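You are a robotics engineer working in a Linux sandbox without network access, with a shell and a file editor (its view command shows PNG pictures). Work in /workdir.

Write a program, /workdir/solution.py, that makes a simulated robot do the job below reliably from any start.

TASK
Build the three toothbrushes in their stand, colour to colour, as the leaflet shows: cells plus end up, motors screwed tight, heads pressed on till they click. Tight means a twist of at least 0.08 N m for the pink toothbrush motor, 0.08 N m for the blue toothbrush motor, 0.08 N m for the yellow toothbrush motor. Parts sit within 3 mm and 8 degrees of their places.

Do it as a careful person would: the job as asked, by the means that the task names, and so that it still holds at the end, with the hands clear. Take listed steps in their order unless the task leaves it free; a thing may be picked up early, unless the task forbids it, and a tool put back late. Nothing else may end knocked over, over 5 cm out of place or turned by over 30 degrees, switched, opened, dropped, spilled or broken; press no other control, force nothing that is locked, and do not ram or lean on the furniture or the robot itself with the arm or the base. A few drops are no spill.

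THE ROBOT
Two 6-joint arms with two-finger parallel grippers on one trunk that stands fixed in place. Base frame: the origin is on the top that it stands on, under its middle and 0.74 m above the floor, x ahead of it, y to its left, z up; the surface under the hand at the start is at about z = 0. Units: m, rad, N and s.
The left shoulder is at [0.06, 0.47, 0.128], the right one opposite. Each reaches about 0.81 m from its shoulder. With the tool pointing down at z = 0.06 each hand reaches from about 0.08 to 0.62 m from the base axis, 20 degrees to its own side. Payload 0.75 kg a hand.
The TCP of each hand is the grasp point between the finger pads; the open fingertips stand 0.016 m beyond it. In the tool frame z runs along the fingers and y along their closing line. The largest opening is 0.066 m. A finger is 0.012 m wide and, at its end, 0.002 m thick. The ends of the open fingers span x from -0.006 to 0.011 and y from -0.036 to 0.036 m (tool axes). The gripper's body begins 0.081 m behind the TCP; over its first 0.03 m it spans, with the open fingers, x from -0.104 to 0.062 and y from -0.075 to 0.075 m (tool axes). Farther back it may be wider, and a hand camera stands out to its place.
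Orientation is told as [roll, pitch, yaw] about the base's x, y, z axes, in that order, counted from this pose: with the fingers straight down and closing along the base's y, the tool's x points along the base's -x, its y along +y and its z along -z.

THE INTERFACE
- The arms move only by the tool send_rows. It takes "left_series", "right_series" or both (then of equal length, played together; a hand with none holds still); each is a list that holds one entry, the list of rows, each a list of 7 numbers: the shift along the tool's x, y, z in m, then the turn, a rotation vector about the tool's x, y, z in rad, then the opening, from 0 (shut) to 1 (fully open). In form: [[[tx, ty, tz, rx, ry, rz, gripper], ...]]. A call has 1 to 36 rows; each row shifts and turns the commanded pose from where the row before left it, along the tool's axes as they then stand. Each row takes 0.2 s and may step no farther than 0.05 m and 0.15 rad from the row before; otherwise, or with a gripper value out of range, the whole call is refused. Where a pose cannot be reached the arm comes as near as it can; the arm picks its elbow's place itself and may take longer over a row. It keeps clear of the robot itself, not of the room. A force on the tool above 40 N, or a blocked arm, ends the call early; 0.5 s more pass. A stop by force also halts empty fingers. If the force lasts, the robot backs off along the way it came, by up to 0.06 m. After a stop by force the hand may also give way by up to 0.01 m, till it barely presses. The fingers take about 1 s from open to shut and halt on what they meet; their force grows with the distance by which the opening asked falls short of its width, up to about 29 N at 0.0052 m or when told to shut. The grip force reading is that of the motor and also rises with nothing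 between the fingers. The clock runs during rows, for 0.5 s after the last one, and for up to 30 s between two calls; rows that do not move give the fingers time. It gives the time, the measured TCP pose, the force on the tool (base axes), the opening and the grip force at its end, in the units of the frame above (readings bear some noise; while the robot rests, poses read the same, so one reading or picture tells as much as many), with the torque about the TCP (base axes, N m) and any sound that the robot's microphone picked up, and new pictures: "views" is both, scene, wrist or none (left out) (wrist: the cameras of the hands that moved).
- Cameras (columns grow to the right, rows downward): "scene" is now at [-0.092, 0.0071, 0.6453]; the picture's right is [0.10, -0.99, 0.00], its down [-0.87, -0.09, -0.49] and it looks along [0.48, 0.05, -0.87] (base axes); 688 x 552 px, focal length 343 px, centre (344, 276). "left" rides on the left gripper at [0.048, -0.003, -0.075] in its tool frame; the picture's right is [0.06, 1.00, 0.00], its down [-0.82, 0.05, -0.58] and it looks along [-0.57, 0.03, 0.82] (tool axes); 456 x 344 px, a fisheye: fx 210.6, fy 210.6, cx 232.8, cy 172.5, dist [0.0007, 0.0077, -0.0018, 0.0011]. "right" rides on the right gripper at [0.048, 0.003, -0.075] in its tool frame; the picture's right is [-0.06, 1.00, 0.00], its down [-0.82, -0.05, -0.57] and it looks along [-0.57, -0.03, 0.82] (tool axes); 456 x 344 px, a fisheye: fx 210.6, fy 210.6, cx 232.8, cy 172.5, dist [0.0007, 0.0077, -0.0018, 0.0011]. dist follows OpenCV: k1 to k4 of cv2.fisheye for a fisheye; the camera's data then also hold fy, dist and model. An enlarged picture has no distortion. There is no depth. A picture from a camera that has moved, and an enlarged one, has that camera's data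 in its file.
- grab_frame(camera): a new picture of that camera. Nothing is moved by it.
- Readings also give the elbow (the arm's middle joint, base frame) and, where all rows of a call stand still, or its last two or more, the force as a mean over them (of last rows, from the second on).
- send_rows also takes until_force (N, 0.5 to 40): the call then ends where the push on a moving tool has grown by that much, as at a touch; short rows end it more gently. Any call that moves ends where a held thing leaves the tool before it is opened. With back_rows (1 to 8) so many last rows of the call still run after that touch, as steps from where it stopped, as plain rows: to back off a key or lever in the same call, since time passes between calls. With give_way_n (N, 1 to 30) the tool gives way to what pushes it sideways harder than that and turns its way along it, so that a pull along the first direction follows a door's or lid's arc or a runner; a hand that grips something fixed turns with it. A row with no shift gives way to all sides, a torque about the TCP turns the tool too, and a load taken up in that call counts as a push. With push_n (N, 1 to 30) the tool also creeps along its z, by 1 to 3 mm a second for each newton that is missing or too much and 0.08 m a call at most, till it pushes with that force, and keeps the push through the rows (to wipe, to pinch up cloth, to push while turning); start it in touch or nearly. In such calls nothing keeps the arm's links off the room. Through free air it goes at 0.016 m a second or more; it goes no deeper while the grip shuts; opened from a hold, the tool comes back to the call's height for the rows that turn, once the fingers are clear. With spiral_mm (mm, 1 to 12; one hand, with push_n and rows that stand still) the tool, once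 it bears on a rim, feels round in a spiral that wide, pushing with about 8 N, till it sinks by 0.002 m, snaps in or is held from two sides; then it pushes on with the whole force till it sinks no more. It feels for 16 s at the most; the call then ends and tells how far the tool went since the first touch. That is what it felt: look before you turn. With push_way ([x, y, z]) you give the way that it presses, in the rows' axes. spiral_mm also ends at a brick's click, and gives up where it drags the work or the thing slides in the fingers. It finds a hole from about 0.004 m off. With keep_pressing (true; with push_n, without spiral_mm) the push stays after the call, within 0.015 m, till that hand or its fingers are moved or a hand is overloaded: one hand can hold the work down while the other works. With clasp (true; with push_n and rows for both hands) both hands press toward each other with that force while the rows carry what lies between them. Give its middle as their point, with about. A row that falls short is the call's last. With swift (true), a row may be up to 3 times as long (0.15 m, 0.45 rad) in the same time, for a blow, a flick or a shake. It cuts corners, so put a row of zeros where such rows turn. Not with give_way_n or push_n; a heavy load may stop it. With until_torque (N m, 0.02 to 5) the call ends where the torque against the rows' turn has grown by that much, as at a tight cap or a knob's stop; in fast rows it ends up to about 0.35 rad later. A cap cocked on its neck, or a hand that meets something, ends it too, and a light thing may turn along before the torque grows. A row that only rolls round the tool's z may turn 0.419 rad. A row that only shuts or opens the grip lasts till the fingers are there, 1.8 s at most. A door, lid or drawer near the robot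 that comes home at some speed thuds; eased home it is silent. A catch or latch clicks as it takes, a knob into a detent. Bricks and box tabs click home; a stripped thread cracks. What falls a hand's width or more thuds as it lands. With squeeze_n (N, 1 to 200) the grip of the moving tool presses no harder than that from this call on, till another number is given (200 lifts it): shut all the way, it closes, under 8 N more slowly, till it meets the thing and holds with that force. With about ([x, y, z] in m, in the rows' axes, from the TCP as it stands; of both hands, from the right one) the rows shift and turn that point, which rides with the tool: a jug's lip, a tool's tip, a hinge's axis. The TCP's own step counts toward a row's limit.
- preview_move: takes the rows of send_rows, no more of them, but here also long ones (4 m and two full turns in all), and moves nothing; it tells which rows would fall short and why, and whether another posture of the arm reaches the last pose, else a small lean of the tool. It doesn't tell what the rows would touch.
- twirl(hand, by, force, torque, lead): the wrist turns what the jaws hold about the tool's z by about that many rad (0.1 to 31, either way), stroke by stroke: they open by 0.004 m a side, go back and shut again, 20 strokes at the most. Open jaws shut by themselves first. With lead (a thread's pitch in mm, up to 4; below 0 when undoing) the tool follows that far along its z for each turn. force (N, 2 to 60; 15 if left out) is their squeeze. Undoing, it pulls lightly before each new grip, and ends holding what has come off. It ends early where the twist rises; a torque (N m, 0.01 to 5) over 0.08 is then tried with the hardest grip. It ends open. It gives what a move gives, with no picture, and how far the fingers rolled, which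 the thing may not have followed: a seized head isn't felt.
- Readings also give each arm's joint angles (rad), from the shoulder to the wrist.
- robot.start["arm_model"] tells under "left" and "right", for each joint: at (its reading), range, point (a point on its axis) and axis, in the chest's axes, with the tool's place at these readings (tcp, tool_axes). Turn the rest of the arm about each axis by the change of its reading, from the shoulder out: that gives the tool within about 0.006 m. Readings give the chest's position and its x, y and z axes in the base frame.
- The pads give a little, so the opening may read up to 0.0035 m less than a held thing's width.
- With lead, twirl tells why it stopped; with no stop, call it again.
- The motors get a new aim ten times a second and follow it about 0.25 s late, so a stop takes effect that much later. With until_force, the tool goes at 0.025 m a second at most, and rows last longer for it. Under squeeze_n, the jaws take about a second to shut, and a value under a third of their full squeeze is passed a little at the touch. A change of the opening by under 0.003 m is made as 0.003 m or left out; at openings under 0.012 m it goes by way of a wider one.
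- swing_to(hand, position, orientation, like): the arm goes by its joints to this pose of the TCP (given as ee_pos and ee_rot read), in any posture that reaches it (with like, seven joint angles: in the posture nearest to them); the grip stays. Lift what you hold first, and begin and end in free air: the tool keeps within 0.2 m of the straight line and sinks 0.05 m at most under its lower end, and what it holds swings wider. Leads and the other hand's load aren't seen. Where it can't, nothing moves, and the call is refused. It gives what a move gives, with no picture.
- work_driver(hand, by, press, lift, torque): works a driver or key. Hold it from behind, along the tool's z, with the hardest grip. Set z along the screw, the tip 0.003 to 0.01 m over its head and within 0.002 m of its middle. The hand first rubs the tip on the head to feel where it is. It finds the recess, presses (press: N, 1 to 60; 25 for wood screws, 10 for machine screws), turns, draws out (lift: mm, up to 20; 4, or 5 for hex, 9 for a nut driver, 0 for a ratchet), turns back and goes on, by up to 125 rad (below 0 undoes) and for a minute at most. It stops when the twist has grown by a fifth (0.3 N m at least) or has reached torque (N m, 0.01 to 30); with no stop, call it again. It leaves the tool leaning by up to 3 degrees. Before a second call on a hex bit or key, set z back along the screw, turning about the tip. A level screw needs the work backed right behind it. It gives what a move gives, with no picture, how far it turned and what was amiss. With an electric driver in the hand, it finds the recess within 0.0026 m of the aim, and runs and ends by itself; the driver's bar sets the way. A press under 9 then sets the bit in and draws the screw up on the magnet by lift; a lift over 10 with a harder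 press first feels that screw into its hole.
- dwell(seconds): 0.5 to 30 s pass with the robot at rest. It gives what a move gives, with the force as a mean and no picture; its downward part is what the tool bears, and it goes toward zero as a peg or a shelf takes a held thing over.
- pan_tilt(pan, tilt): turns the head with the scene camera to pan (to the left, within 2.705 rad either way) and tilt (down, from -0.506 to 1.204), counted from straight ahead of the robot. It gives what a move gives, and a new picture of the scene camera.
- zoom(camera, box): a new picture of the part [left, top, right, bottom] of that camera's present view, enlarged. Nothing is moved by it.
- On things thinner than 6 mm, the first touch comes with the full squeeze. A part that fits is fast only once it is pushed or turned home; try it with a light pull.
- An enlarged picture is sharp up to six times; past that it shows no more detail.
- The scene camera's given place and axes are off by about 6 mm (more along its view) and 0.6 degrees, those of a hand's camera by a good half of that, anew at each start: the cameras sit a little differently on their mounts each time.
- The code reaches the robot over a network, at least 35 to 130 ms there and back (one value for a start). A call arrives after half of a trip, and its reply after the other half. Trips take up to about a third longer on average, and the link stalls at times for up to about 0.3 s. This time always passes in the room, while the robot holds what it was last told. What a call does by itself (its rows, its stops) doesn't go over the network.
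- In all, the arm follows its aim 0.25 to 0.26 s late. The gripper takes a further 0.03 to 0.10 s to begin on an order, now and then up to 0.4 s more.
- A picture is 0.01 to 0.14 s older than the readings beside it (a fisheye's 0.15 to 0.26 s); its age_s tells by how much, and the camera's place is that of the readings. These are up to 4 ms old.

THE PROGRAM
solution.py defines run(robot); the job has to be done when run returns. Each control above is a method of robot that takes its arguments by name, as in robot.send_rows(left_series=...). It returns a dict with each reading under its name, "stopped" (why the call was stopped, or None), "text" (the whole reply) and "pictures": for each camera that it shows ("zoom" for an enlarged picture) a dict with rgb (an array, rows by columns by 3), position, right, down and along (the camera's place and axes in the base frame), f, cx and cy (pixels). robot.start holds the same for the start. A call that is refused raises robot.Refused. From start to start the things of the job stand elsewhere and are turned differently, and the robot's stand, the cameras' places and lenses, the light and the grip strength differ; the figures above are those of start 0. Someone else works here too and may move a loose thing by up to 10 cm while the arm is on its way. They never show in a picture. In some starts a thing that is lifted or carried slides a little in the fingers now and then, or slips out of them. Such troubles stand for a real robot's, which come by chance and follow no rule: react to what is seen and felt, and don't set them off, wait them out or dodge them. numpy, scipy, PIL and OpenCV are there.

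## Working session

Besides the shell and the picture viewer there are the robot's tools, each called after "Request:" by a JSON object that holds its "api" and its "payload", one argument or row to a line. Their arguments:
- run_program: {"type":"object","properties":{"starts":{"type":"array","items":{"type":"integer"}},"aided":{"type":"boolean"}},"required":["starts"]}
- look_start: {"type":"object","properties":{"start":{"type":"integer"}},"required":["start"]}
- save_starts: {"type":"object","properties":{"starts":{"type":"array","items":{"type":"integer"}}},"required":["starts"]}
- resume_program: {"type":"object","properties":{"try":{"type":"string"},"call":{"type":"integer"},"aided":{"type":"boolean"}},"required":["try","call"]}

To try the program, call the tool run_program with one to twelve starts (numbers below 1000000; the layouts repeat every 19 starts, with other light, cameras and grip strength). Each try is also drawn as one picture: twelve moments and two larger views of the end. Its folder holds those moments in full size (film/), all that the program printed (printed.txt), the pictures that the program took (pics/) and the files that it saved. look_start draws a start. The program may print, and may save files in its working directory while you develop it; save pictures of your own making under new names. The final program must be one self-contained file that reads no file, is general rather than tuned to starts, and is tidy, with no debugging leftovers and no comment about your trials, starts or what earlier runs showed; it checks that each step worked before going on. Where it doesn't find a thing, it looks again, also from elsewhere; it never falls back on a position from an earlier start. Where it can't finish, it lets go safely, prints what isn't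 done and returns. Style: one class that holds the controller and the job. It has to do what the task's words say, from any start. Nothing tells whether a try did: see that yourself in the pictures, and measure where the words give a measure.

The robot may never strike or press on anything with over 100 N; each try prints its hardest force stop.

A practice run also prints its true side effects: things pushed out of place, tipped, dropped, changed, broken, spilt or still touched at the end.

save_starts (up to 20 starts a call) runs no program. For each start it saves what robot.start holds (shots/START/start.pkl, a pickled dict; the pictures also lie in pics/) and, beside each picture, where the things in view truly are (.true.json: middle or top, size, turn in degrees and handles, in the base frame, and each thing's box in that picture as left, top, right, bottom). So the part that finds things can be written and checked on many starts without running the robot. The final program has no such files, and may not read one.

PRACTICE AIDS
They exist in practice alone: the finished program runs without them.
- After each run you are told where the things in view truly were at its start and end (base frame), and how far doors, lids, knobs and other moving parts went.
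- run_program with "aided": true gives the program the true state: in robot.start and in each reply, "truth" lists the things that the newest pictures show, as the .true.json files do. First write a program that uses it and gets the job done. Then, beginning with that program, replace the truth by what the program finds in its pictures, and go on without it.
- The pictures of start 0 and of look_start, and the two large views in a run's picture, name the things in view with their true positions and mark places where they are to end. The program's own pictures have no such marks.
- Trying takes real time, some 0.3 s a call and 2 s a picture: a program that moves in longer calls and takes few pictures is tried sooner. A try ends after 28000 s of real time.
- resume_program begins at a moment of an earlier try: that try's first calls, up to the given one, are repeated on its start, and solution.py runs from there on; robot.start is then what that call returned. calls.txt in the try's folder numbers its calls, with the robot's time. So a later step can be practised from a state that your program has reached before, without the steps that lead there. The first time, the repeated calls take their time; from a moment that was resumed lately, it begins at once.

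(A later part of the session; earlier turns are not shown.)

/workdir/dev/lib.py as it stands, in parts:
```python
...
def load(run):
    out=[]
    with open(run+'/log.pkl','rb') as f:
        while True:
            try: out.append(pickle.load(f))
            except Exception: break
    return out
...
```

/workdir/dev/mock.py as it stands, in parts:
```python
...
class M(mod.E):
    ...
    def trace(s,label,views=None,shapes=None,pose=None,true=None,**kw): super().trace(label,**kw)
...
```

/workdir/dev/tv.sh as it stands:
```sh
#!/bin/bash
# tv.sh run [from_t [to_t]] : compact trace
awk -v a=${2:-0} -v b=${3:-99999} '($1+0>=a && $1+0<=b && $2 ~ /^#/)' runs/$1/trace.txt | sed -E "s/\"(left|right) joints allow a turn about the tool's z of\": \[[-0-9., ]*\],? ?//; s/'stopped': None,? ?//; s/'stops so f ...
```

```bash
cd /workdir; X="travelled|near|CHECK|eye|scene|look" W=230 N=70 dev/tv.sh 027_start5 743 820
```

```text
 743.6 #595 MOVE part=yellow motor arm=right cost=0.000596 lean=0 w=25 pocket=2 goal=[ 0. -62. 94.]
 748.7 #598 refit part=yellow motor hits=147 share=0.848 d=[ 0.1 -0.1 0.2 4.4 -5.5 0. ] mid=[ 60.1 -191.3 55. ] spin=8.05e-05 tilt=0.13 true=[ 60. -191. 55.]y-90.0t0 pic=97
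 748.7 #598 rerated costs=[2. 2.] change=[-0.1 -0.3 0.3 4.4 -5.5 0. ]
 751.4 #601 homed log=[0.8 0.6] d=[ 0.6 -0. 0.8]
 754.3 #603 homed log=[0.5] d=[ 0.1 0.4 -0.9]
 756.2 #605 shut op=23.2 d=[-0.2 0.7 -1. 2.2 0.1 3.1]
 761.3 #609 load part=yellow motor hits=136 share=0.725 d=[-0.1 -0. -0.2 3.7 -3.5 -3.4] mid=[ -0.2 -63.6 160.8] spin=30.4 tilt=3.47 true=[ 0. -63. 161.]y-60.0t3 pic=98
 761.3 #609 stack top=dry cell lift=0 hits=23.3 share=0.728 at=[ 0.8 -59.5 107.1] axis=[ 6.8 18.3] pic=99
 761.3 #609 room room=[10.4] slack=[0.7]
 763.1 #611 homed log=[1.1 0.9] d=[0.5 0.7 2.4]
 783.2 #637 NOT homed log=[1.6 1.5 1.5 1.1 1. 1.2 1.5 1.5 1.5 1.8 1.6 1.3 1.4 1.4 1.1 1.5 1.5 1.6 1.3 1.3 1.4 1.2 1.2 1.2 1.3] d=[0.9 0.8 3.9]
 785.1 #641 load part=yellow motor hits=137 share=0.738 d=[ 1.1 0.1 -0.1 -3.9 41.4 -4.4] mid=[ 2.1 -59.5 160.2] spin=30.1 tilt=1.2 true=[ 2. -59. 160.]y-60.0t1 pic=100
 785.1 #641 stack top=dry cell lift=0 hits=21.6 share=0.553 at=[ 1.5 -57.8 107. ] axis=[21.6 36.7] pic=101
 785.1 #641 room room=[10.4] slack=[0.6]
 786.9 #643 homed log=[1.7 0.6] d=[ 0.2 -0.5 -1.5]
 802.5 #663 homed log=[1.1 1.2 1.1 1. 1. 0.9 1.3 1.2 1.1 1. 0.9 0.9 1. 1.3 1.7 1.5 1.3 1.3 1.2 0.9] d=[-0.1 0.8 3.2]
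 803.2 #664 sunk at=[ 1.4 -56.5 97.7] F=[0.3 0.5 0.5]
 804.0 #665 sunk at=[ 1. -56.8 93.8] F=[-0.3 -4.4 5.3]
 805.8 #667 opened d=[ 0.1 0.7 0. 2.8 -0.8 -1.2] foot=[ 0.9 -56.8 93.8]
 808.4 #670 refit part=yellow motor hits=17.9 share=0.0942 d=[ 0.5 0.5 -0.5 -6.5 9.5 -0.3] mid=[ 1.7 -55.4 134.2] spin=30.6 tilt=1.37 true=[ 6. -42. 131.]y-56.0t30 pic=102
 811.8 #673 refit part=yellow motor hits=12.3 share=0.0832 d=[-0.7 -1.5 0.3 22.2 -7.2 1.4] mid=[ -0.2 -58.5 135. ] spin=30.7 tilt=0.678 true=[ 6. -42. 131.]y-56.0t30 pic=103
 816.1 #676 refit part=yellow motor hits=15.3 share=0.104 d=[ -0.7 -1. 0.3 14.9 -11.6 -1.6] mid=[ -0.3 -57.8 135. ] spin=30.5 tilt=0.852 true=[ 6. -42. 131.]y-56.0t30 pic=104
 816.1 #676 TROUBLE why=the yellow motor is not in its seat
```

```bash
cd /workdir; cat dev/sheet.py; python3 dev/sheet.py v/a.png 3 520 027_start4:23,24,25 027_start5:99,101,102
```

```text
import sys,glob,cv2,numpy as np
# sheet.py out cols size files/run:pic...
out,cols,size=sys.argv[1],int(sys.argv[2]),int(sys.argv[3]); I=[]
for a in sys.argv[4:]:
    if ':' in a:
        r,n=a.split(':'); F=[glob.glob(f'runs/{r}/f{int(k):03d}_*.jpg')[0] for k in n.split(',')]
    else: F=[a]
    for f in F:
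        im=cv2.imread(f); s=size/max(im.shape[:2]); im=cv2.resize(im,None,fx=s,fy=s,interpolation=cv2.INTER_AREA)
        c=np.zeros((size,size,3),np.uint8); c[:im.shape[0],:im.shape[1]]=im[:size,:size]
        cv2.putText(c,f.split('runs/')[-1][4:],(4,14),0,0.45,(0,255,255),1); I.append(c)
while len(I)%cols: I.append(I[0]*0)
cv2.imwrite(out,np.vstack([np.hstack(I[i:i+cols]) for i in range(0,len(I),cols)]))
```

View /workdir/v/a.png

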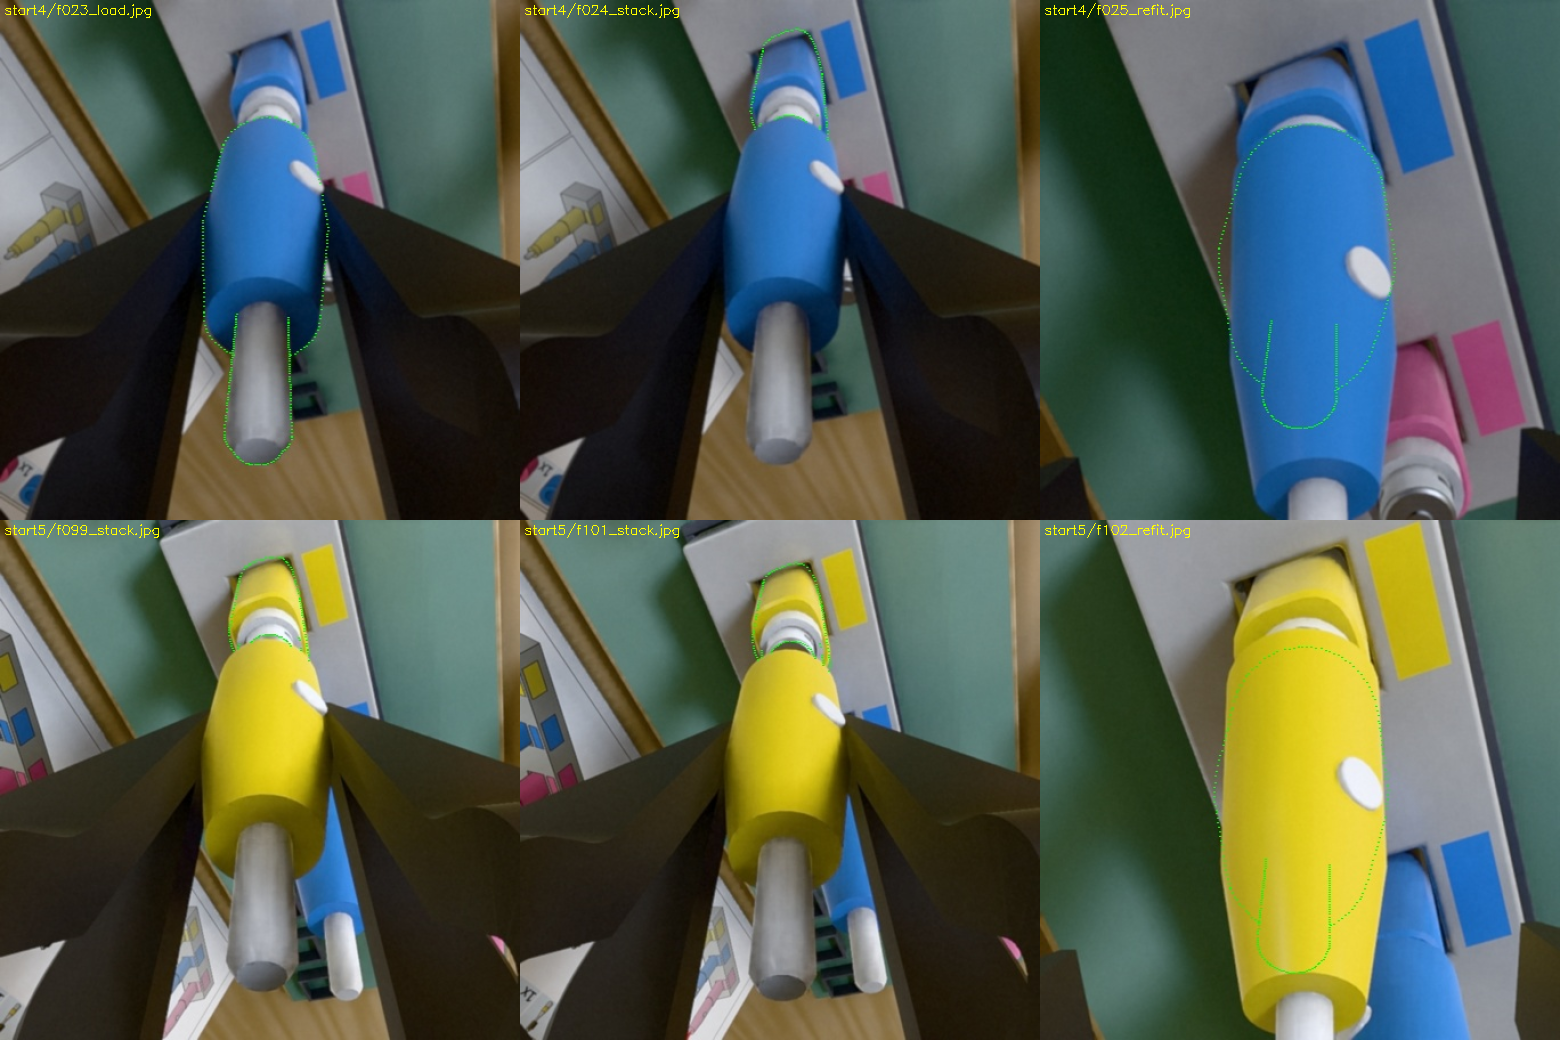

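```bash
cd /workdir; cat > dev/u1.py <<'E'
import sys,re,glob; sys.path.insert(0,'dev')
from lib import load
import numpy as np
PY={'pink':62,'blue':0,'yellow':-62}
for k in (0,1,2,4,5,6,11,12,13,15,17,18):
    run=f'runs/027_start{k}'; L={e[0]:e for e in load(run)}
    out=[]
    for line in open(run+'/trace.txt'):
        if ' stack ' in line and 'lift=0 ' in line:
            n=int(line.split('#')[1].split()[0]); top=re.search(r'top=(\w+ \w+)',line)[1]; hits=float(re.search(r'hits=(\S+)',line)[1])
            at=np.array(re.search(r'at=\[([^\]]*)',line)[1].split(),float); ax=np.array(re.search(r'axis=\[([^\]]*)',line)[1].split(),float)
            col=min(PY,key=lambda c:abs(PY[c]-at[1]))
            T=None
            for m in range(n,n-4,-1):
                tr=L[m][3].get('truth') or []
                c=[t for t in tr if t['name']==col+' toothbrush handle']
                if c: T=c[0]; break
            out.append(f"{top.split()[1][:2]} h{hits:.0f} ({at[0]:.1f},{at[1]-PY[col]:.1f}) t{T['tilt'] if T else '?'}")
    print(k,' | '.join(out[:34]))
E
python3 dev/u1.py
```

```text
0 ha h109 (0.3,0.0) t0 | ce h135 (0.5,0.2) t0 | ha h117 (0.9,-0.5) t0 | ce h170 (1.0,-0.3) t0 | ha h112 (0.6,-0.4) t0 | ce h152 (0.4,-0.7) t0 | ce h52 (0.6,-0.8) t0 | ce h42 (1.2,0.6) t0 | ce h52 (-0.3,-2.2) t0 | ce h31 (1.2,-0.8) t1 | ce h14 (-1.8,-1.3) t3 | ce h13 (-2.0,-2.7) t4 | ce h14 (-2.3,-2.8) t4 | ce h16 (-1.6,-2.8) t6 | ce h11 (-1.9,-2.8) t6 | ce h13 (-1.8,-1.9) t4 | ce h19 (-3.4,-1.6) t5 | ce h19 (-4.4,-0.4) t7 | ce h19 (-4.7,-0.8) t7 | ce h19 (-4.6,-1.2) t6 | ce h9 (-5.7,2.5) t3 | ce h4 (-5.4,0.8) t3 | ce h16 (-3.9,1.5) t5 | ce h14 (-4.2,1.6) t9 | ce h6 (-5.4,1.2) t3 | ce h8 (-4.9,0.6) t7 | ce h6 (-5.4,0.1) t3 | ce h4 (-4.8,-1.3) t3 | ce h4 (-4.6,-1.7) t5 | ce h8 (-4.8,0.9) t14 |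 ce h8 (-4.2,-4.0) t5 | ce h10 (-4.5,-5.3) t4 | ce h13 (-5.6,0.9) t6 | ce h13 (-4.4,-4.5) t3
1 ha h113 (-0.0,0.7) t0 | ce h133 (-0.1,0.6) t0
2 ha h104 (0.6,-0.7) t0 | ce h233 (0.2,0.1) t0 | ha h113 (0.4,-0.5) t0 | ce h141 (0.4,-0.5) t0 | ha h128 (0.2,0.5) t0 | ce h164 (0.2,0.1) t0 | ce h70 (0.6,-0.4) t0 | ce h57 (0.5,-0.4) t0 | ce h26 (1.0,2.7) t0 | ce h63 (1.2,0.2) t0 | mo h122 (0.8,-0.3) t0 | ri h161 (1.0,-0.1) t0 | mo h77 (0.7,0.3) t0 | ri h155 (0.8,0.2) t0 | mo h115 (1.0,-0.1) t0 | ri h213 (0.9,0.3) t0 | ri h15 (1.3,0.3) t0 | ri h64 (0.6,-0.4) t0 | ri h61 (0.8,0.4) t0
4 ha h116 (0.5,0.8) t0 | ce h231 (0.4,0.2) t0 | ha h107 (0.5,-0.6) t0 | ce h159 (0.5,-0.4) t0 | ha h106 (0.3,-0.6) t0 | ce h154 (0.3,-0.6) t0 | ce h19 (1.4,3.8) t0 | ce h41 (0.4,-0.9) t0 | ce h64 (0.6,-0.8) t0
5 ha h123 (0.4,-0.7) t0 | ce h168 (0.7,-0.5) t0 | ha h118 (0.7,-0.5) t0 | ce h170 (-0.1,-0.8) t0 | ha h128 (0.6,-0.5) t0 | ce h159 (0.9,0.0) t0 | ce h45 (1.0,0.0) t0 | ce h28 (1.1,1.1) t1 | ce h16 (0.9,2.1) t3 | ce h14 (-0.8,2.0) t7 | ce h12 (-0.5,2.3) t3 | ce h20 (2.8,3.8) t10 | ce h46 (0.4,2.1) t0 | ce h52 (0.1,2.6) t0 | ce h46 (0.5,2.6) t0 | ce h50 (0.2,2.8) t0 | ce h47 (0.6,2.6) t0 | ce h50 (-0.2,2.1) t0 | ce h43 (0.1,2.1) t0 | ce h48 (-0.9,3.1) t0 | ce h46 (-0.6,2.8) t0 | ce h49 (-0.9,3.7) t0 | ce h50 (-0.8,2.9) t0 | ce h48 (-0.7,3.4) t0 | ce h42 (-0.7,3.0) t0 | ce h50 (-0.7,3.1) t0 | ce h49 (-0.7,3.3) t0 | ce h46 (-0.6,3.2) t0 | ce h50 (-0.9,2.5) t0 | ce h45 (-0.7,2.4) t0 | ce h47 (-0.5,2.9) t0 | ce h47 (-0.6,2.8) t0 | ce h23 (0.8,2.5) t0 | ce h22 (1.5,4.2) t0
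6 ha h97 (0.7,0.3) t0 | ce h164 (0.8,0.2) t0 | ha h104 (0.3,0.3) t0 | ce h153 (0.3,0.5) t0 | ha h91 (0.3,0.7) t0 | ce h151 (0.4,0.6) t0 | ce h28 (0.7,0.7) t0 | ce h46 (1.0,0.3) t0 | ce h52 (1.1,0.3) t0 | mo h112 (1.6,-0.5) t0 | ri h131 (1.6,-0.5) t0 | mo h112 (1.7,-0.4) t0 | ri h148 (1.7,-0.2) t0
11 ha h95 (-0.1,0.4) t0 | ce h145 (0.3,0.5) t0 | ha h120 (0.0,-0.4) t0 | ce h158 (-0.0,-0.2) t0
12 ha h108 (0.4,0.6) t0 | ce h160 (0.4,0.4) t0 | ha h126 (0.5,0.0) t0 | ce h156 (0.6,-0.2) t0 | ha h102 (0.8,0.6) t0 | ce h170 (0.5,-0.2) t0 | ce h58 (0.6,-0.0) t0 | ce h50 (-0.8,-0.5) t0 | ce h70 (1.4,0.3) t0 | mo h116 (0.3,-0.2) t0 | ri h148 (0.7,-0.3) t0 | mo h111 (1.0,-0.5) t0 | ri h156 (0.7,-0.5) t0 | mo h116 (0.4,0.2) t0 | ri h151 (-0.7,-0.4) t0 | ri h50 (0.4,-0.5) t0 | ri h57 (-0.4,-0.1) t0 | ri h58 (0.7,-0.8) t0
13 ha h111 (0.4,-0.5) t0 | ce h148 (0.3,-0.4) t0 | ha h114 (0.1,0.2) t0 | ce h155 (0.2,0.4) t0
15 ha h108 (0.5,-0.6) t0 | ha h97 (0.5,-0.4) t0 | ha h106 (0.5,-0.3) t0 | ce h139 (0.5,-0.2) t0 | ha h133 (-0.1,0.8) t0 | ce h198 (-0.1,0.6) t0 | ha h111 (0.9,0.3) t0 | ce h141 (0.9,0.1) t0 | ce h45 (0.8,0.2) t0 | ce h49 (0.9,-0.2) t0 | ce h20 (0.1,0.5) t0 | ce h27 (0.6,0.5) t0 | mo h116 (0.4,-0.5) t0 | ri h166 (0.6,-0.5) t0 | mo h94 (0.6,0.6) t0 | ri h141 (-0.1,0.5) t0 | mo h50 (1.2,0.6) t0 | ri h132 (0.6,0.0) t0 | ri h66 (0.8,0.2) t0 | ri h52 (0.7,0.0) t0 | ri h64 (0.1,1.1) t0
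17 ha h101 (0.5,-0.5) t0 | ce h142 (0.6,-0.3) t0 | ha h108 (0.1,-0.2) t0 | ce h161 (0.1,-0.4) t0 | ha h118 (0.1,-0.7) t0 | ce h178 (0.2,-0.5) t0 | ce h24 (0.6,0.1) t0 | ce h54 (0.9,-0.2) t0 | ce h59 (0.9,-0.1) t0 | mo h115 (0.7,0.1) t0 | ri h154 (0.7,0.1) t0 | mo h114 (0.6,0.6) t0 | ri h146 (1.0,0.4) t0
18 ha h99 (0.3,-0.3) t0 | ce h137 (0.2,0.3) t0 | ha h117 (0.5,0.2) t0 | ce h182 (0.6,-0.3) t0 | ha h107 (0.7,0.0) t0 | ce h173 (1.1,0.4) t0 | ce h57 (-0.3,-0.5) t0 | ce h57 (-0.3,-0.6) t0 | ce h34 (1.0,0.1) t0 | ce h59 (1.5,0.4) t0 | mo h128 (1.4,-0.1) t0 | ri h186 (0.6,0.1) t0 | mo h80 (1.2,-0.3) t0 | ri h135 (1.0,0.0) t0 | mo h107 (1.1,0.1) t0 | ri h152 (0.9,0.1) t0 | ri h48 (1.2,-0.4) t0 | ri h38 (1.5,-0.4) t0 | ri h53 (0.9,-0.4) t0 | ri h52 (0.9,-0.4) t0
```

```bash
cd /workdir; X="travelled|near|CHECK|eye|scene|look|room" W=200 N=46 dev/tv.sh 027_start0 894 1152
```

```text
 894.4 #451 MOVE part=yellow motor arm=right cost=4.17 lean=72 w=8 pocket=2 goal=[ 0. -62. 94.]
 909.1 #455 refit part=yellow motor hits=182 share=0.873 d=[-0. 0.7 1.3 8. 1.7 2.6] mid=[ 35.9 -199. 26.7] spin=96.3 tilt=89.9 true=[ 36. -200. 26.]y-168.0t90 pic=53
 909.1 #455 rerated costs=[4.1 3.7] change=[-0.2 0.6 1.9 8. 1.7 2.6]
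 912.8 #458 homed log=[1.5 0.3] d=[-0.1 -0.3 -0.4]
 916.5 #462 homed log=[1.1 0.8 0.5] d=[ 0.6 -0.3 0.8]
 918.4 #464 shut op=6.6 d=[ 0.5 -0.1 2.2 -2.6 2.1 -3.7]
 930.7 #469 load part=yellow motor hits=58.2 share=0.896 d=[ 0.4 0. -0.4 3.2 -5.1 -3. ] mid=[ -1.2 -63. 159. ] spin=105 tilt=3.37 true=[ -2. -61. 158.]y-90.0t4 pic=54
 930.7 #469 stack top=dry cell lift=0 hits=51.6 share=0.806 at=[ -0.3 -64.2 107. ] axis=[ 2.2 -15.9] pic=55
 932.0 #470 homed log=[0.4] d=[-0.2 0.1 -1.8]
 933.8 #472 homed log=[0.4 0.2] d=[ 0. -0.1 -0.9]
 934.6 #473 sunk at=[ -0.1 -63.7 95. ] F=[-3. -2.6 2.4]
 935.5 #474 sunk at=[ -0.1 -62.6 95.1] F=[-2.2 -2.2 5. ]
 936.4 #475 sunk at=[ -0.1 -60.9 94.9] F=[-2.2 -3.8 7.2]
 937.7 #478 load part=yellow motor hits=53.7 share=0.802 d=[ -0.3 -0.5 -1. 3.5 -15. 5.7] mid=[ 1.3 -61.7 146.6] spin=104 tilt=1.2 true=[ 1. -60. 146.]y-91.0t1 pic=56
 937.7 #478 stack top=dry cell lift=10.7 hits=27.7 share=0.814 at=[ 0.7 -62.5 117.8] axis=[13.9 3.2] pic=57
 937.7 #478 stack top=dry cell lift=0 hits=30.8 share=0.771 at=[ 1.2 -62.8 107. ] axis=[24.9 2.1] pic=58
 940.3 #482 load part=yellow motor hits=42.9 share=0.622 d=[-0. -1.2 -0.1 7. -1.5 14.6] mid=[ -1. -65.1 159.8] spin=105 tilt=2.39 true=[ -1. -63. 159.]y-91.0t3 pic=59
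 940.3 #482 stack top=dry cell lift=0 hits=14.3 share=0.281 at=[ -1.8 -63.3 107. ] axis=[-15.7 -5.9] pic=60
 963.4 #508 NOT homed log=[2.6 2.7 3.1 3.1 3.2 3.3 3.2 3.1 3.4 3.8 3.7 3.5 3.7 4.3 4.1 4.1 4.7 4.4 3.9 3.4 3.6 4. 3.9 4.2 4.3] d=[-3.2 2.5 5.5]
 965.5 #512 load part=yellow motor hits=56.5 share=0.856 d=[ -0.5 0.6 -1.8 -4.9 -26.1 -6.7] mid=[ -0.3 -66. 159.4] spin=105 tilt=4.1 true=[ -1. -64. 159.]y-90.0t4 pic=61
 965.5 #512 stack top=dry cell lift=0 hits=13.3 share=0.351 at=[ -2. -64.7 107. ] axis=[-19. -24.8] pic=62
 988.6 #538 NOT homed log=[3.1 3.4 3. 3. 3. 3.4 3.4 3.7 3.6 3.4 3.4 3.4 3.8 3.7 4. 3.7 3.8 3.9 4.1 4.1 4. 3.8 3.1 3.5 3.6] d=[-2.2 2.6 5.4]
 990.7 #542 load part=yellow motor hits=60.2 share=0.86 d=[ -0.6 0.3 -2.7 -1.2 -36.3 -3.3] mid=[ 1.7 -65.8 159.2] spin=105 tilt=3.98 true=[ 1. -64. 158.]y-91.0t4 pic=63
 990.7 #542 stack top=dry cell lift=0 hits=14.2 share=0.406 at=[ -2.3 -64.8 107. ] axis=[-19.6 -23.2] pic=64
1013.6 #568 NOT homed log=[2.5 2.6 2.6 2.6 2.7 2.9 2.6 3.1 3.5 3.3 3.4 3.3 3.2 3.6 3.6 3.4 3.9 3.5 3.4 3.2 3.6 4.2 4.3 4.3 4.1] d=[-3.3 2.2 5.1]
1015.7 #572 load part=yellow motor hits=57.2 share=0.842 d=[ -0.5 0.3 -4.1 -1.2 -50.9 -4.4] mid=[ 0.1 -65. 159.6] spin=105 tilt=5.05 true=[ 0. -63. 159.]y-91.0t6 pic=65
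1015.7 #572 stack top=dry cell lift=0 hits=15.5 share=0.369 at=[ -1.6 -64.8 107. ] axis=[-12.8 -21.1] pic=66
1038.7 #598 NOT homed log=[3.4 3.1 2.8 2.7 2.8 3.3 3.3 2.7 2.7 3.3 3.1 2.9 4. 4.1 4.1 3.6 3.5 3.7 3.4 2.9 3.7 3.9 3.7 3.6 3.3] d=[-2.5 1.7 5.3]
1040.8 #602 load part=yellow motor hits=57.4 share=0.808 d=[ -0.2 0.6 -3. -1.8 -40.1 -7.8] mid=[ -2.5 -65.9 158.9] spin=105 tilt=4.96 true=[ -3. -64. 158.]y-93.0t6 pic=67
1040.8 #602 stack top=dry cell lift=0 hits=10.8 share=0.221 at=[ -1.9 -64.8 107. ] axis=[-17.3 -23.1] pic=68
1063.6 #628 NOT homed log=[3.2 3.2 2.9 2.9 3.1 3.1 3. 3. 2.9 3.1 3.1 2.9 3.4 3.6 3.4 3.4 3.3 2.8 2.9 3.1 3.3 3.4 3.3 4.1 4.3] d=[-3.3 2.5 5. ]
1065.7 #632 load part=yellow motor hits=55 share=0.786 d=[ 0.1 0.3 -1.3 -0.5 -14.7 -4.5] mid=[ -1.2 -68.3 160. ] spin=105 tilt=3.68 true=[ -2. -66. 159.]y-94.0t4 pic=69
1065.7 #632 stack top=dry cell lift=0 hits=12.8 share=0.256 at=[ -1.8 -63.9 107. ] axis=[-13.9 -9.3] pic=70
1088.4 #658 NOT homed log=[3.1 3.2 2.8 2.7 3. 2.9 2.8 2.8 2.9 3. 2.9 2.8 2.9 2.9 2.9 3. 2.9 3.1 3.4 3.3 3. 3.4 3.6 3.4 3.4] d=[-1.6 2.6 6.4]
1090.5 #662 load part=yellow motor hits=56.2 share=0.852 d=[ -0.1 -1.2 -3.7 1.5 -50.4 16.8] mid=[ -4.1 -66.5 159.7] spin=105 tilt=3.42 true=[ -5. -65. 159.]y-92.0t5 pic=71
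1090.5 #662 stack top=dry cell lift=0 hits=18.8 share=0.383 at=[ -3.4 -63.6 107. ] axis=[-37.3 -9.6] pic=72
1113.2 #688 NOT homed log=[1.6 3.1 3.1 3. 3.1 3. 2.9 2.1 2.3 2.8 2.4 2. 2.1 2.5 2.8 2.4 2.6 3.1 3.2 3.1 2.8 2.8 2.9 2.7 2.7] d=[-1.3 2. 5.8]
1115.3 #692 load part=yellow motor hits=54.2 share=0.785 d=[ 0.4 -0.2 -5.3 -0.6 -70.6 2.9] mid=[ -4.5 -64.4 159.6] spin=105 tilt=4.93 true=[ -6. -62. 159.]y-92.0t7 pic=73
1115.3 #692 stack top=dry cell lift=0 hits=19.4 share=0.395 at=[ -4.4 -62.4 106.9] axis=[-50.3 0.8] pic=74
1133.2 #712 NOT homed log=[3.3 3.3 4. 4.4 4.6 3.7 3.7 3.7 3.4 3.2 3.9 4. 3.7 3.6 3.8 3.4 3.3 3.2 3. 2.9] d=[1.9 1.8 7.8]
1136.2 #716 load part=yellow motor hits=52.2 share=0.816 d=[ 0.1 -0.2 -4.1 0.4 -62.1 3.7] mid=[ -8. -64.6 159.4] spin=105 tilt=4.84 true=[ -9. -62. 159.]y-94.0t7 pic=75
1136.2 #716 stack top=dry cell lift=0 hits=19 share=0.306 at=[ -4.7 -62.8 106.9] axis=[-56.8 -4.6] pic=76
1148.5 #730 NOT homed log=[2. 2.5 2.5 2.5 3. 3.5 2.8 2.6 3.1 2.7 3.5 3.2 2.7 3.8] d=[3.5 1.1 7.3]
1151.5 #734 load part=yellow motor hits=51.4 share=0.791 d=[ 0.2 -0.1 -2.7 -0.2 -40.4 0.9] mid=[ -6.1 -64.6 159.2] spin=105 tilt=3.76 true=[ -8. -62. 159.]y-94.0t6 pic=77
1151.5 #734 stack top=dry cell lift=0 hits=18.6 share=0.322 at=[ -4.6 -63.2 106.9] axis=[-55.9 -8.5] pic=78
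1151.5 #734 TROUBLE why=the yellow motor has slid too far in the fingers
```

```bash
cd /workdir; X="travelled|near|CHECK|eye|scene|look|room" W=200 N=46 dev/tv.sh 027_start5 284 370
```

```text
 284.5 #238 MOVE part=pink motor arm=right cost=2.24 lean=72 w=24 pocket=0 goal=[ 0. 62. 94.]
 296.5 #242 refit part=pink motor hits=169 share=0.874 d=[ 0.1 -0.6 -0.5 -9.7 -3.5 -2.4] mid=[ -84.4 -186. 26.6] spin=-69.4 tilt=89.5 true=[ -85. -185. 27.]y-159.0t90 pic=25
 296.5 #242 rerated costs=[2.4 2.4] change=[-0.1 -0.5 -0. -9.7 -3.5 -2.4]
 299.2 #245 homed log=[1.3 0.8] d=[ 0.9 -0.2 -0.2]
 301.8 #248 homed log=[0.8 0.5] d=[-0.2 1. -0.2]
 303.8 #250 shut op=23.2 d=[ 0.5 1.4 -0.2 5.2 2.8 -8.1]
 313.0 #254 load part=pink motor hits=126 share=0.79 d=[ 0. 0.2 0.1 -6.8 0.5 -2.4] mid=[ 1.7 62.4 159.2] spin=119 tilt=3.02 true=[ 1. 63. 158.]y-54.0t3 pic=26
 313.0 #254 stack top=dry cell lift=0 hits=45.3 share=0.854 at=[ 1. 62. 107.] axis=[ 4.5 -0.8] pic=27
 315.5 #257 homed log=[2.1 1.7 0.6] d=[-0.4 -0.5 -1.5]
 317.8 #260 homed log=[0.8 0.8 0.4] d=[0.3 0.3 0.9]
 318.6 #261 sunk at=[ 1.3 63. 95.1] F=[-2.1 -3.5 4.8]
 319.4 #262 sunk at=[ 1.4 63.4 95.2] F=[-1.5 -4. 5.9]
 320.2 #263 sunk at=[ 1.4 63.9 95.2] F=[-1.2 -5.1 6. ]
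 321.3 #266 load part=pink motor hits=131 share=0.79 d=[ -0.4 0.1 -0.2 -2. -21.6 -4.1] mid=[ 1.8 64.5 146.4] spin=120 tilt=1.23 true=[ 1. 65. 146.]y-53.0t1 pic=28
 321.3 #266 stack top=dry cell lift=10.6 hits=26.8 share=0.925 at=[ 1.2 63.9 117.8] axis=[ 7.5 19.5] pic=29
 321.3 #266 stack top=dry cell lift=0 hits=27.9 share=0.822 at=[ 1.1 63.1 107. ] axis=[5.4 9.9] pic=30
 323.5 #270 load part=pink motor hits=122 share=0.773 d=[ 0.1 -0. -0.5 -2. -6. 2.5] mid=[ -1. 61.2 159.1] spin=120 tilt=2.25 true=[ -1. 62. 159.]y-53.0t3 pic=31
 323.5 #270 stack top=dry cell lift=0 hits=16.2 share=0.318 at=[ 0.9 64.1 107. ] axis=[ 1.5 21. ] pic=32
 343.7 #296 NOT homed log=[1.8 2. 2.3 2.7 3.1 3.2 2.3 2.5 2.7 3.1 3.2 3.2 3.2 3.3 3.2 3.3 3.4 2.4 2.2 2.5 2.4 2.3 2.2 2.3 2.5] d=[0.6 2.1 6.6]
 345.8 #300 load part=pink motor hits=130 share=0.798 d=[ -0.8 0.4 -3.6 0.3 -101.3 -11.5] mid=[ 1.4 63.8 160. ] spin=120 tilt=5.79 true=[ 0. 65. 160.]y-52.0t7 pic=33
 345.8 #300 stack top=dry cell lift=0 hits=14.3 share=0.334 at=[ -0.8 64. 107. ] axis=[-18.5 20.4] pic=34
 347.4 #303 load part=pink motor hits=121 share=0.776 d=[ -0.2 0.1 -0.9 -0.9 -30.2 -3.1] mid=[ 2.6 63.1 159.3] spin=120 tilt=2.72 true=[ 1. 64. 159.]y-52.0t3 pic=35
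 347.4 #303 stack top=dry cell lift=0 hits=11.5 share=0.213 at=[ -0.5 64.3 107. ] axis=[-14.5 24. ] pic=36
 366.8 #328 homed log=[2.4 2.5 2.8 2.6 2.5 2.9 2.7 2.5 2.4 2.3 2.3 2.1 1.9 2.2 2.1 2. 1.9 1.7 1.9 1.9 1.7 1.9 2. 1.7 1.5] d=[0.2 1. 5.9]
 367.6 #329 NOT homed log=[4.9] d=[-0.6 3.7 16.9]
 369.7 #333 load part=pink motor hits=129 share=0.817 d=[ -0.5 0.7 -4.9 3.2 -142.4 -19.3] mid=[ 0.3 63.9 159.2] spin=120 tilt=7.77 true=[ -1. 65. 159.]y-51.0t10 pic=37
 369.7 #333 stack top=dry cell lift=0 hits=19.7 share=0.372 at=[ 2.8 65.8 106.9] axis=[22.3 40.5] pic=38
 369.7 #333 TROUBLE why=the pink motor has slid too far in the fingers
```

```bash
cd /workdir; python3 dev/sheet.py v/a.png 4 400 027_start5:27,29,30,32 027_start0:55,57,58,60
```

```text
(no output)
```

View /workdir/v/a.png

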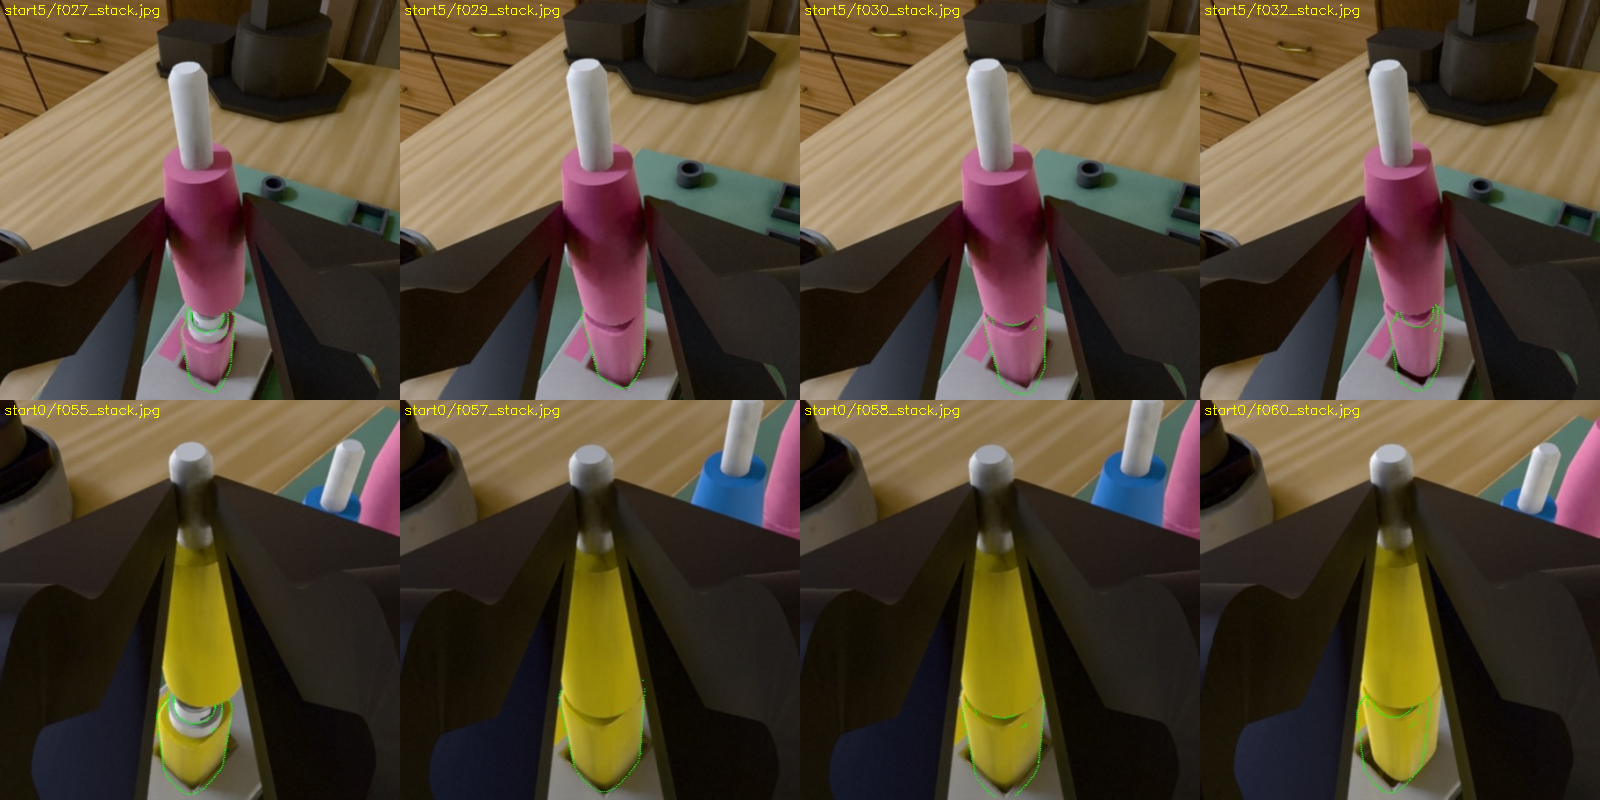

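```bash
cd /workdir; X="travelled|near|CHECK|eye|scene|room" W=200 N=40 dev/tv.sh 027_start5 440 565 | tail -40; python3 dev/sheet.py v/a.png 3 520 027_start5:$(grep -E " stack " runs/027_start5/trace.txt | awk '$1>440 && $1<565' | sed -E 's/.*pic=//' | head -3 | paste -sd,)
```

```text
 441.1 #387 shut op=23.2 d=[ 0. 0.3 0.3 -1.1 -5.3 0.5]
 452.2 #392 look arm=right hits=110 share=0.707 d=[-0.8 0.2 -1. -0. 5.1 1. ]
 452.2 #392 load part=blue motor hits=130 share=0.817 d=[ -0.5 0. 0.3 5.4 -23. 3.9] mid=[ -0.4 -1. 160.9] spin=105 tilt=4.21 true=[ -1. 0. 161.]y-147.0t4 pic=42
 452.2 #392 stack top=dry cell lift=0 hits=46.5 share=0.567 at=[ 0.4 2.1 107.1] axis=[ 7.8 30.7] pic=43
 453.2 #393 homed log=[0.6] d=[-0.1 0.6 -0.3]
 455.7 #396 homed log=[1.4 0.8 0.3] d=[ 0.1 0.1 -0.8]
 456.6 #397 sunk at=[ 0.5 2.6 96.3] F=[-1.8 -4. 4.4]
 457.4 #398 sunk at=[ 1. 4.1 96.6] F=[-0.7 -4.8 7.4]
 458.2 #399 sunk at=[ 1.3 4.6 96.5] F=[-1.7 -5.5 7.9]
 459.3 #402 look arm=right hits=108 share=0.742 d=[-0.1 0.3 0.2 1.7 2.7 -0.4]
 459.3 #402 load part=blue motor hits=133 share=0.804 d=[-0.1 0.1 0.1 3.9 -8.9 7.1] mid=[ 1.5 4.2 148.8] spin=104 tilt=1.47 true=[ 1. 6. 149.]y-147.0t1 pic=44
 459.3 #402 stack top=dry cell lift=11.4 hits=28.8 share=0.515 at=[ 0.1 2.1 118.4] axis=[-5.8 28.8] pic=45
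 459.3 #402 stack top=dry cell lift=0 hits=52.5 share=0.699 at=[ 0.1 2.6 107. ] axis=[-4.6 38.8] pic=46
 461.5 #406 look arm=right hits=106 share=0.696 d=[-0.3 0.2 -0.1 0.9 1.4 0.2]
 461.5 #406 load part=blue motor hits=129 share=0.812 d=[ 0.1 -0.1 -0. 3.4 10.4 0.8] mid=[ 0.3 1.2 161.6] spin=105 tilt=2.93 true=[ 0. 2. 162.]y-146.0t3 pic=47
 461.5 #406 stack top=dry cell lift=0 hits=46.2 share=0.564 at=[ 0.5 2.6 107. ] axis=[ 8.7 37.5] pic=48
 463.4 #408 homed log=[1.3 0.4] d=[0.4 0.1 0.5]
 468.1 #414 homed log=[0.7 1. 0.5 1.3 1. 0.2] d=[-0.1 -0.1 -0.4]
 468.8 #415 sunk at=[ 0.5 2.6 96.4] F=[-0.4 -1.4 4.4]
 469.6 #416 sunk at=[ 0.8 3.4 96.4] F=[-2. -3.7 4.5]
 470.4 #417 sunk at=[ 1. 3.9 96.4] F=[-1.7 -5. 8.2]
 471.5 #420 look arm=right hits=105 share=0.755 d=[-0. 0.1 0. 1. 2.7 -0.5]
 471.5 #420 load part=blue motor hits=131 share=0.802 d=[ 0.1 0. -0. 6.7 2.5 7.1] mid=[ 0.5 3.2 151. ] spin=104 tilt=1.2 true=[ 0. 4. 151.]y-146.0t1 pic=49
 471.5 #420 stack top=dry cell lift=13.7 hits=26.5 share=0.464 at=[ 0.3 2.5 120.6] axis=[-3.4 35.5] pic=50
 471.5 #420 stack top=dry cell lift=0 hits=49.9 share=0.648 at=[ 0.2 2.8 107. ] axis=[-4.6 41.6] pic=51
 473.9 #424 look arm=right hits=98.6 share=0.68 d=[-0.2 -0.2 -0.1 1.3 2.4 0.2]
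 473.9 #424 load part=blue motor hits=133 share=0.846 d=[ 0.1 0. -0. 3.2 20.5 2.1] mid=[ 0. 1.7 159.8] spin=105 tilt=2.33 true=[ 0. 2. 160.]y-145.0t3 pic=52
 473.9 #424 stack top=dry cell lift=0 hits=47.2 share=0.569 at=[ 0.6 2.6 107.1] axis=[ 9.2 39.6] pic=53
 475.6 #426 homed log=[1.2 0.9] d=[ 0.8 0.4 -0.2]
 478.7 #430 homed log=[1. 1.2 0.8 0.4] d=[-0.1 -0.4 -0.5]
 479.5 #431 sunk at=[ 1.7 2.4 96.2] F=[-1.3 -4.4 4.8]
 480.2 #432 sunk at=[ 2.3 3.6 96.2] F=[-2.2 -4.8 5.9]
 481.0 #433 sunk at=[ 2.9 4.9 96.3] F=[-2.9 -7.2 9.1]
 482.2 #436 look arm=right hits=85.4 share=0.642 d=[ 0.1 0.2 0.1 1.1 2.2 -1.3]
 482.2 #436 load part=blue motor hits=131 share=0.808 d=[ 0. 0. -0. 0.1 -0.3 1. ] mid=[ 3.6 5.2 149.2] spin=105 tilt=0.864 true=[ 3. 6. 149.]y-145.0t1 pic=54
 482.2 #436 stack top=dry cell lift=12 hits=32.9 share=0.539 at=[ -0. 1.9 118.6] axis=[-5. 31.7] pic=55
 482.2 #436 stack top=dry cell lift=0 hits=50.4 share=0.672 at=[ -0.2 2.1 107.1] axis=[-8.1 33.7] pic=56
 484.5 #440 look arm=right hits=93.5 share=0.677 d=[-0.2 0. -0.3 0.3 2.2 -0.8]
 484.5 #440 load part=blue motor hits=133 share=0.853 d=[-0.1 -0. 0. 5. -7.8 4.1] mid=[ 0.4 1.6 160.6] spin=105 tilt=3.25 true=[ 0. 2. 161.]y-145.0t3 pic=57
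 484.5 #440 stack top=dry cell lift=0 hits=42.7 share=0.521 at=[ 0.1 2.1 106.9] axis=[ 0.3 35.9] pic=58
```

View /workdir/v/a.png

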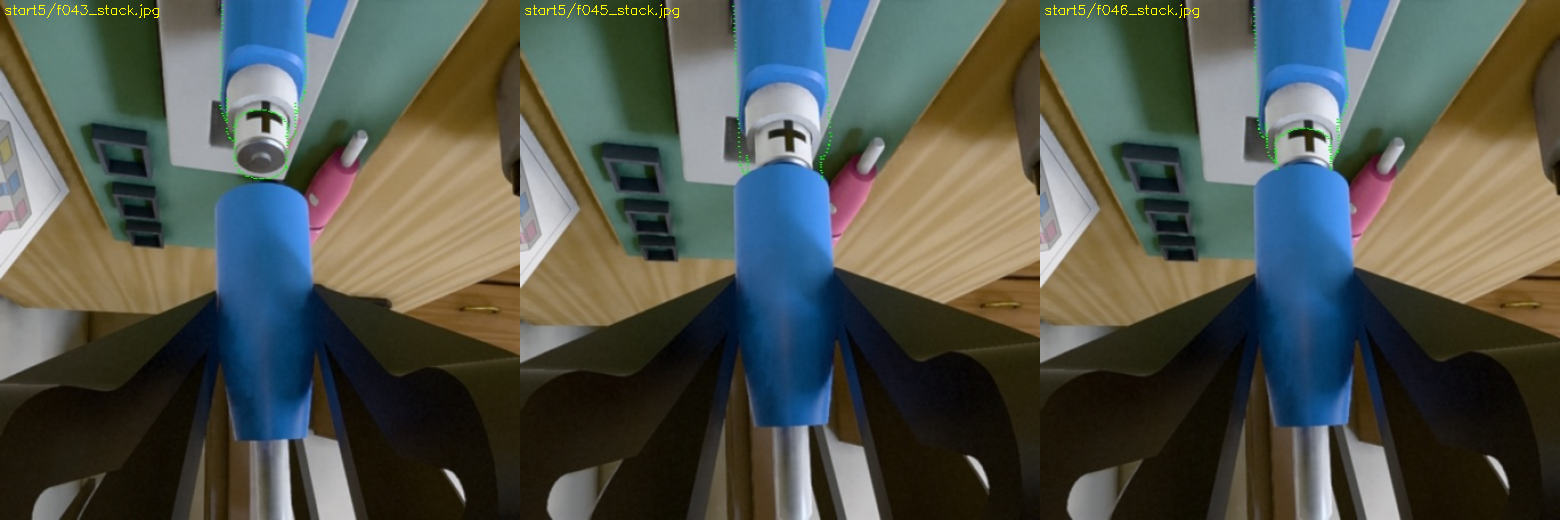

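```bash
cd /workdir; X="travelled|near|CHECK|eye|scene|room" W=210 N=22 dev/tv.sh 027_start1 206 245; echo; X="travelled|near|CHECK|eye|scene|room" W=210 N=14 dev/tv.sh 027_start13 137 152;  X="travelled|near|CHECK|eye|scene|room" W=210 N=14 dev/tv.sh 027_start13 192 205; echo;  X="travelled|near|CHECK|eye|scene|room" W=210 N=14 dev/tv.sh 027_start11 39 48; X="travelled|near|CHECK|eye|scene|room" W=210 N=14 dev/tv.sh 027_start11 305 318; echo; X="travelled|near|CHECK|eye|scene|room" W=210 N=24 dev/tv.sh 027_start12 225 258
```

```text
 206.8 #175 MOVE part=dry cell arm=left cost=4.68 lean=72 w=14 pocket=None goal=[-66. 40. 14.]
 220.9 #179 look arm=left hits=25.7 share=0.886 d=[ 1.1 2.4 -0.3 1. -0.6 2.7]
 220.9 #179 refit part=dry cell hits=113 share=0.558 d=[ 1.9 0.5 -4.4 0.7 -30.4 13. ] mid=[-123.3 36.6 1.7] spin=1.67 tilt=92 true=[-125. 36. 7.]y-89.0t90 pic=17
 220.9 #179 rerated costs=[3.8 inf] change=[ 1.6 -0.1 -5.9 0.7 -30.4 13. ]
 222.1 #180 MOVE part=dry cell arm=left cost=6.04 lean=110 w=14 pocket=None goal=[-135. 120. 7.]
 227.4 #182 MOVE part=dry cell arm=left cost=7.37 lean=110 w=14 pocket=None goal=[-175. 160. 7.]
 232.8 #184 MOVE part=dry cell arm=left cost=7.61 lean=90 w=14 pocket=None goal=[-142.3 102.3 7. ]
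 238.1 #186 MOVE part=dry cell arm=left cost=7.94 lean=110 w=14 pocket=None goal=[-175. 160. 7.]
 243.5 #188 MOVE part=dry cell arm=left cost=7.99 lean=110 w=14 pocket=None goal=[-135. 120. 7.]

 137.2 #122 MOVE part=dry cell arm=left cost=3.08 lean=47 w=14 pocket=1 goal=[ 0. 0. 60.]
 151.7 #126 look arm=left hits=30.7 share=0.653 d=[ 3.1 -0.1 3.4 -5.4 -7.9 -0.9]
 151.7 #126 refit part=dry cell hits=58.5 share=0.357 d=[ 1.6 0.3 1.4 0.2 5.9 -8.7] mid=[-120. 236.1 8.6] spin=177 tilt=89.6 true=[-122. 236. 7.]y87.0t90 pic=11
 151.7 #126 TROUBLE why=the dry cell is not where it was
 192.7 #159 MOVE part=dry cell arm=left cost=2.93 lean=58 w=14 pocket=1 goal=[ 0. 0. 60.]
 204.7 #163 look arm=left hits=20.3 share=0.924 d=[ 3.5 1.2 1.2 0.8 -6.1 -0.2]
 204.7 #163 refit part=dry cell hits=68.7 share=0.369 d=[ 3. 1.6 -0.1 0.9 18.6 1.5] mid=[-118.5 237.3 8.3] spin=177 tilt=88.9 true=[-122. 236. 7.]y87.0t90 pic=12
 204.7 #163 TROUBLE why=the dry cell is not where it was

 39.7 #35 MOVE part=dry cell arm=right cost=7.62 lean=110 w=14 pocket=None goal=[-182.3 -142.3 7. ]
 46.5 #38 look arm=right hits=36.2 share=0.739 d=[ 0.7 -1.1 0.4 1.1 -3.2 -3.2]
 46.5 #38 refit part=dry cell hits=157 share=0.751 d=[ 0.6 -0.7 -3.3 0.1 -0. 2.3] mid=[-123.2 -12.5 3.2] spin=-177 tilt=88.7 true=[-124. -12. 7.]y-83.0t90 pic=1
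 46.5 #38 rerated costs=[3.7 inf] change=[ 0.6 -0.7 -3.3 0.1 -0. 2.3]
 47.8 #39 MOVE part=blue motor arm=right cost=3.11 lean=90 w=25 pocket=None goal=[-131. -91. 12.6]
 305.4 #247 MOVE part=dry cell arm=right cost=10.6 lean=90 w=14 pocket=None goal=[-135. -200. 7.]
 316.0 #250 look arm=right hits=26 share=0.317 d=[-1.2 -0.3 -0.5 -2. -1.1 0.5]
 316.0 #250 refit part=dry cell hits=159 share=0.734 d=[ 1.6 1.7 -2.3 6.1 -54.6 -7.3] mid=[-122.3 -9.9 3.2] spin=16 tilt=90.8 true=[-124. -12. 7.]y-83.0t90 pic=22
 316.0 #250 rerated costs=[7.6 inf] change=[ 0.8 1.9 -4.4 6.1 -54.6 -7.3]
 317.3 #251 TROUBLE why=no cell is found within reach

 225.6 #192 MOVE part=dry cell arm=left cost=5.11 lean=72 w=14 pocket=None goal=[-66. 80. 14.]
 230.4 #194 MOVE part=dry cell arm=left cost=5.33 lean=110 w=14 pocket=None goal=[-177.7 217.7 7. ]
 237.6 #197 look arm=left hits=38.6 share=0.689 d=[ 0.5 0.3 0.7 0.1 -1.2 1.8]
 237.6 #197 refit part=dry cell hits=132 share=0.599 d=[-0.2 0.2 -2.8 22.6 -0.1 2.3] mid=[-37. 308.5 5.3] spin=89.9 tilt=89.3 true=[-37. 309. 7.]y0.0t90 pic=21
 237.6 #197 rerated costs=[2.1 2.7] change=[-0.2 -0.1 -2. 22.6 -0.1 2.3]
 239.5 #199 homed log=[0.4] d=[0.3 0.3 0.6]
 242.1 #202 homed log=[1.1 0.4] d=[-0.3 0.2 -0.3]
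 244.0 #204 shut op=12.5 d=[ 0.3 -0.3 0.1 -1.3 4.7 10.2]
 250.9 #208 look arm=left hits=37.3 share=0.933 d=[-0.5 0. 0.3 1.8 -4.1 -1.5]
 250.9 #208 load part=dry cell hits=81 share=0.424 d=[ -1.2 1.2 0.4 -0.8 -30.3 -24.7] mid=[-161.9 201.1 25.5] spin=154 tilt=92 true=[-161. 201. 29.]y-135.0t91 pic=22
 250.9 #208 load part=dry cell hits=82.2 share=0.428 d=[ -1.9 1.3 0.8 -7.7 -61.8 -26. ] mid=[-162.4 201.4 24.1] spin=152 tilt=93.8 true=[-161. 201. 29.]y-135.0t91 pic=23
 252.9 #210 lower f=0 d=[-0.4 -0.2 -0.5] F=[0. 1.8 4.9] click=False
 254.6 #212 opened d=[ 0.2 -0.1 0.1 -1.5 -1.4 3. ] foot=[-178. 217.2 5.1]
 256.6 #215 look arm=left hits=33.4 share=0.903 d=[-0.3 -0.1 0.1 2.5 -2.5 -1.4]
 256.6 #215 refit part=dry cell hits=136 share=0.574 d=[-0.8 -0.1 -3.8 32.5 32.5 11.4] mid=[-160.9 199.6 2. ] spin=135 tilt=92.6 true=[-161. 199. 7.]y-134.0t90 pic=24
 257.8 #216 TROUBLE why=no cell is found within reach
```

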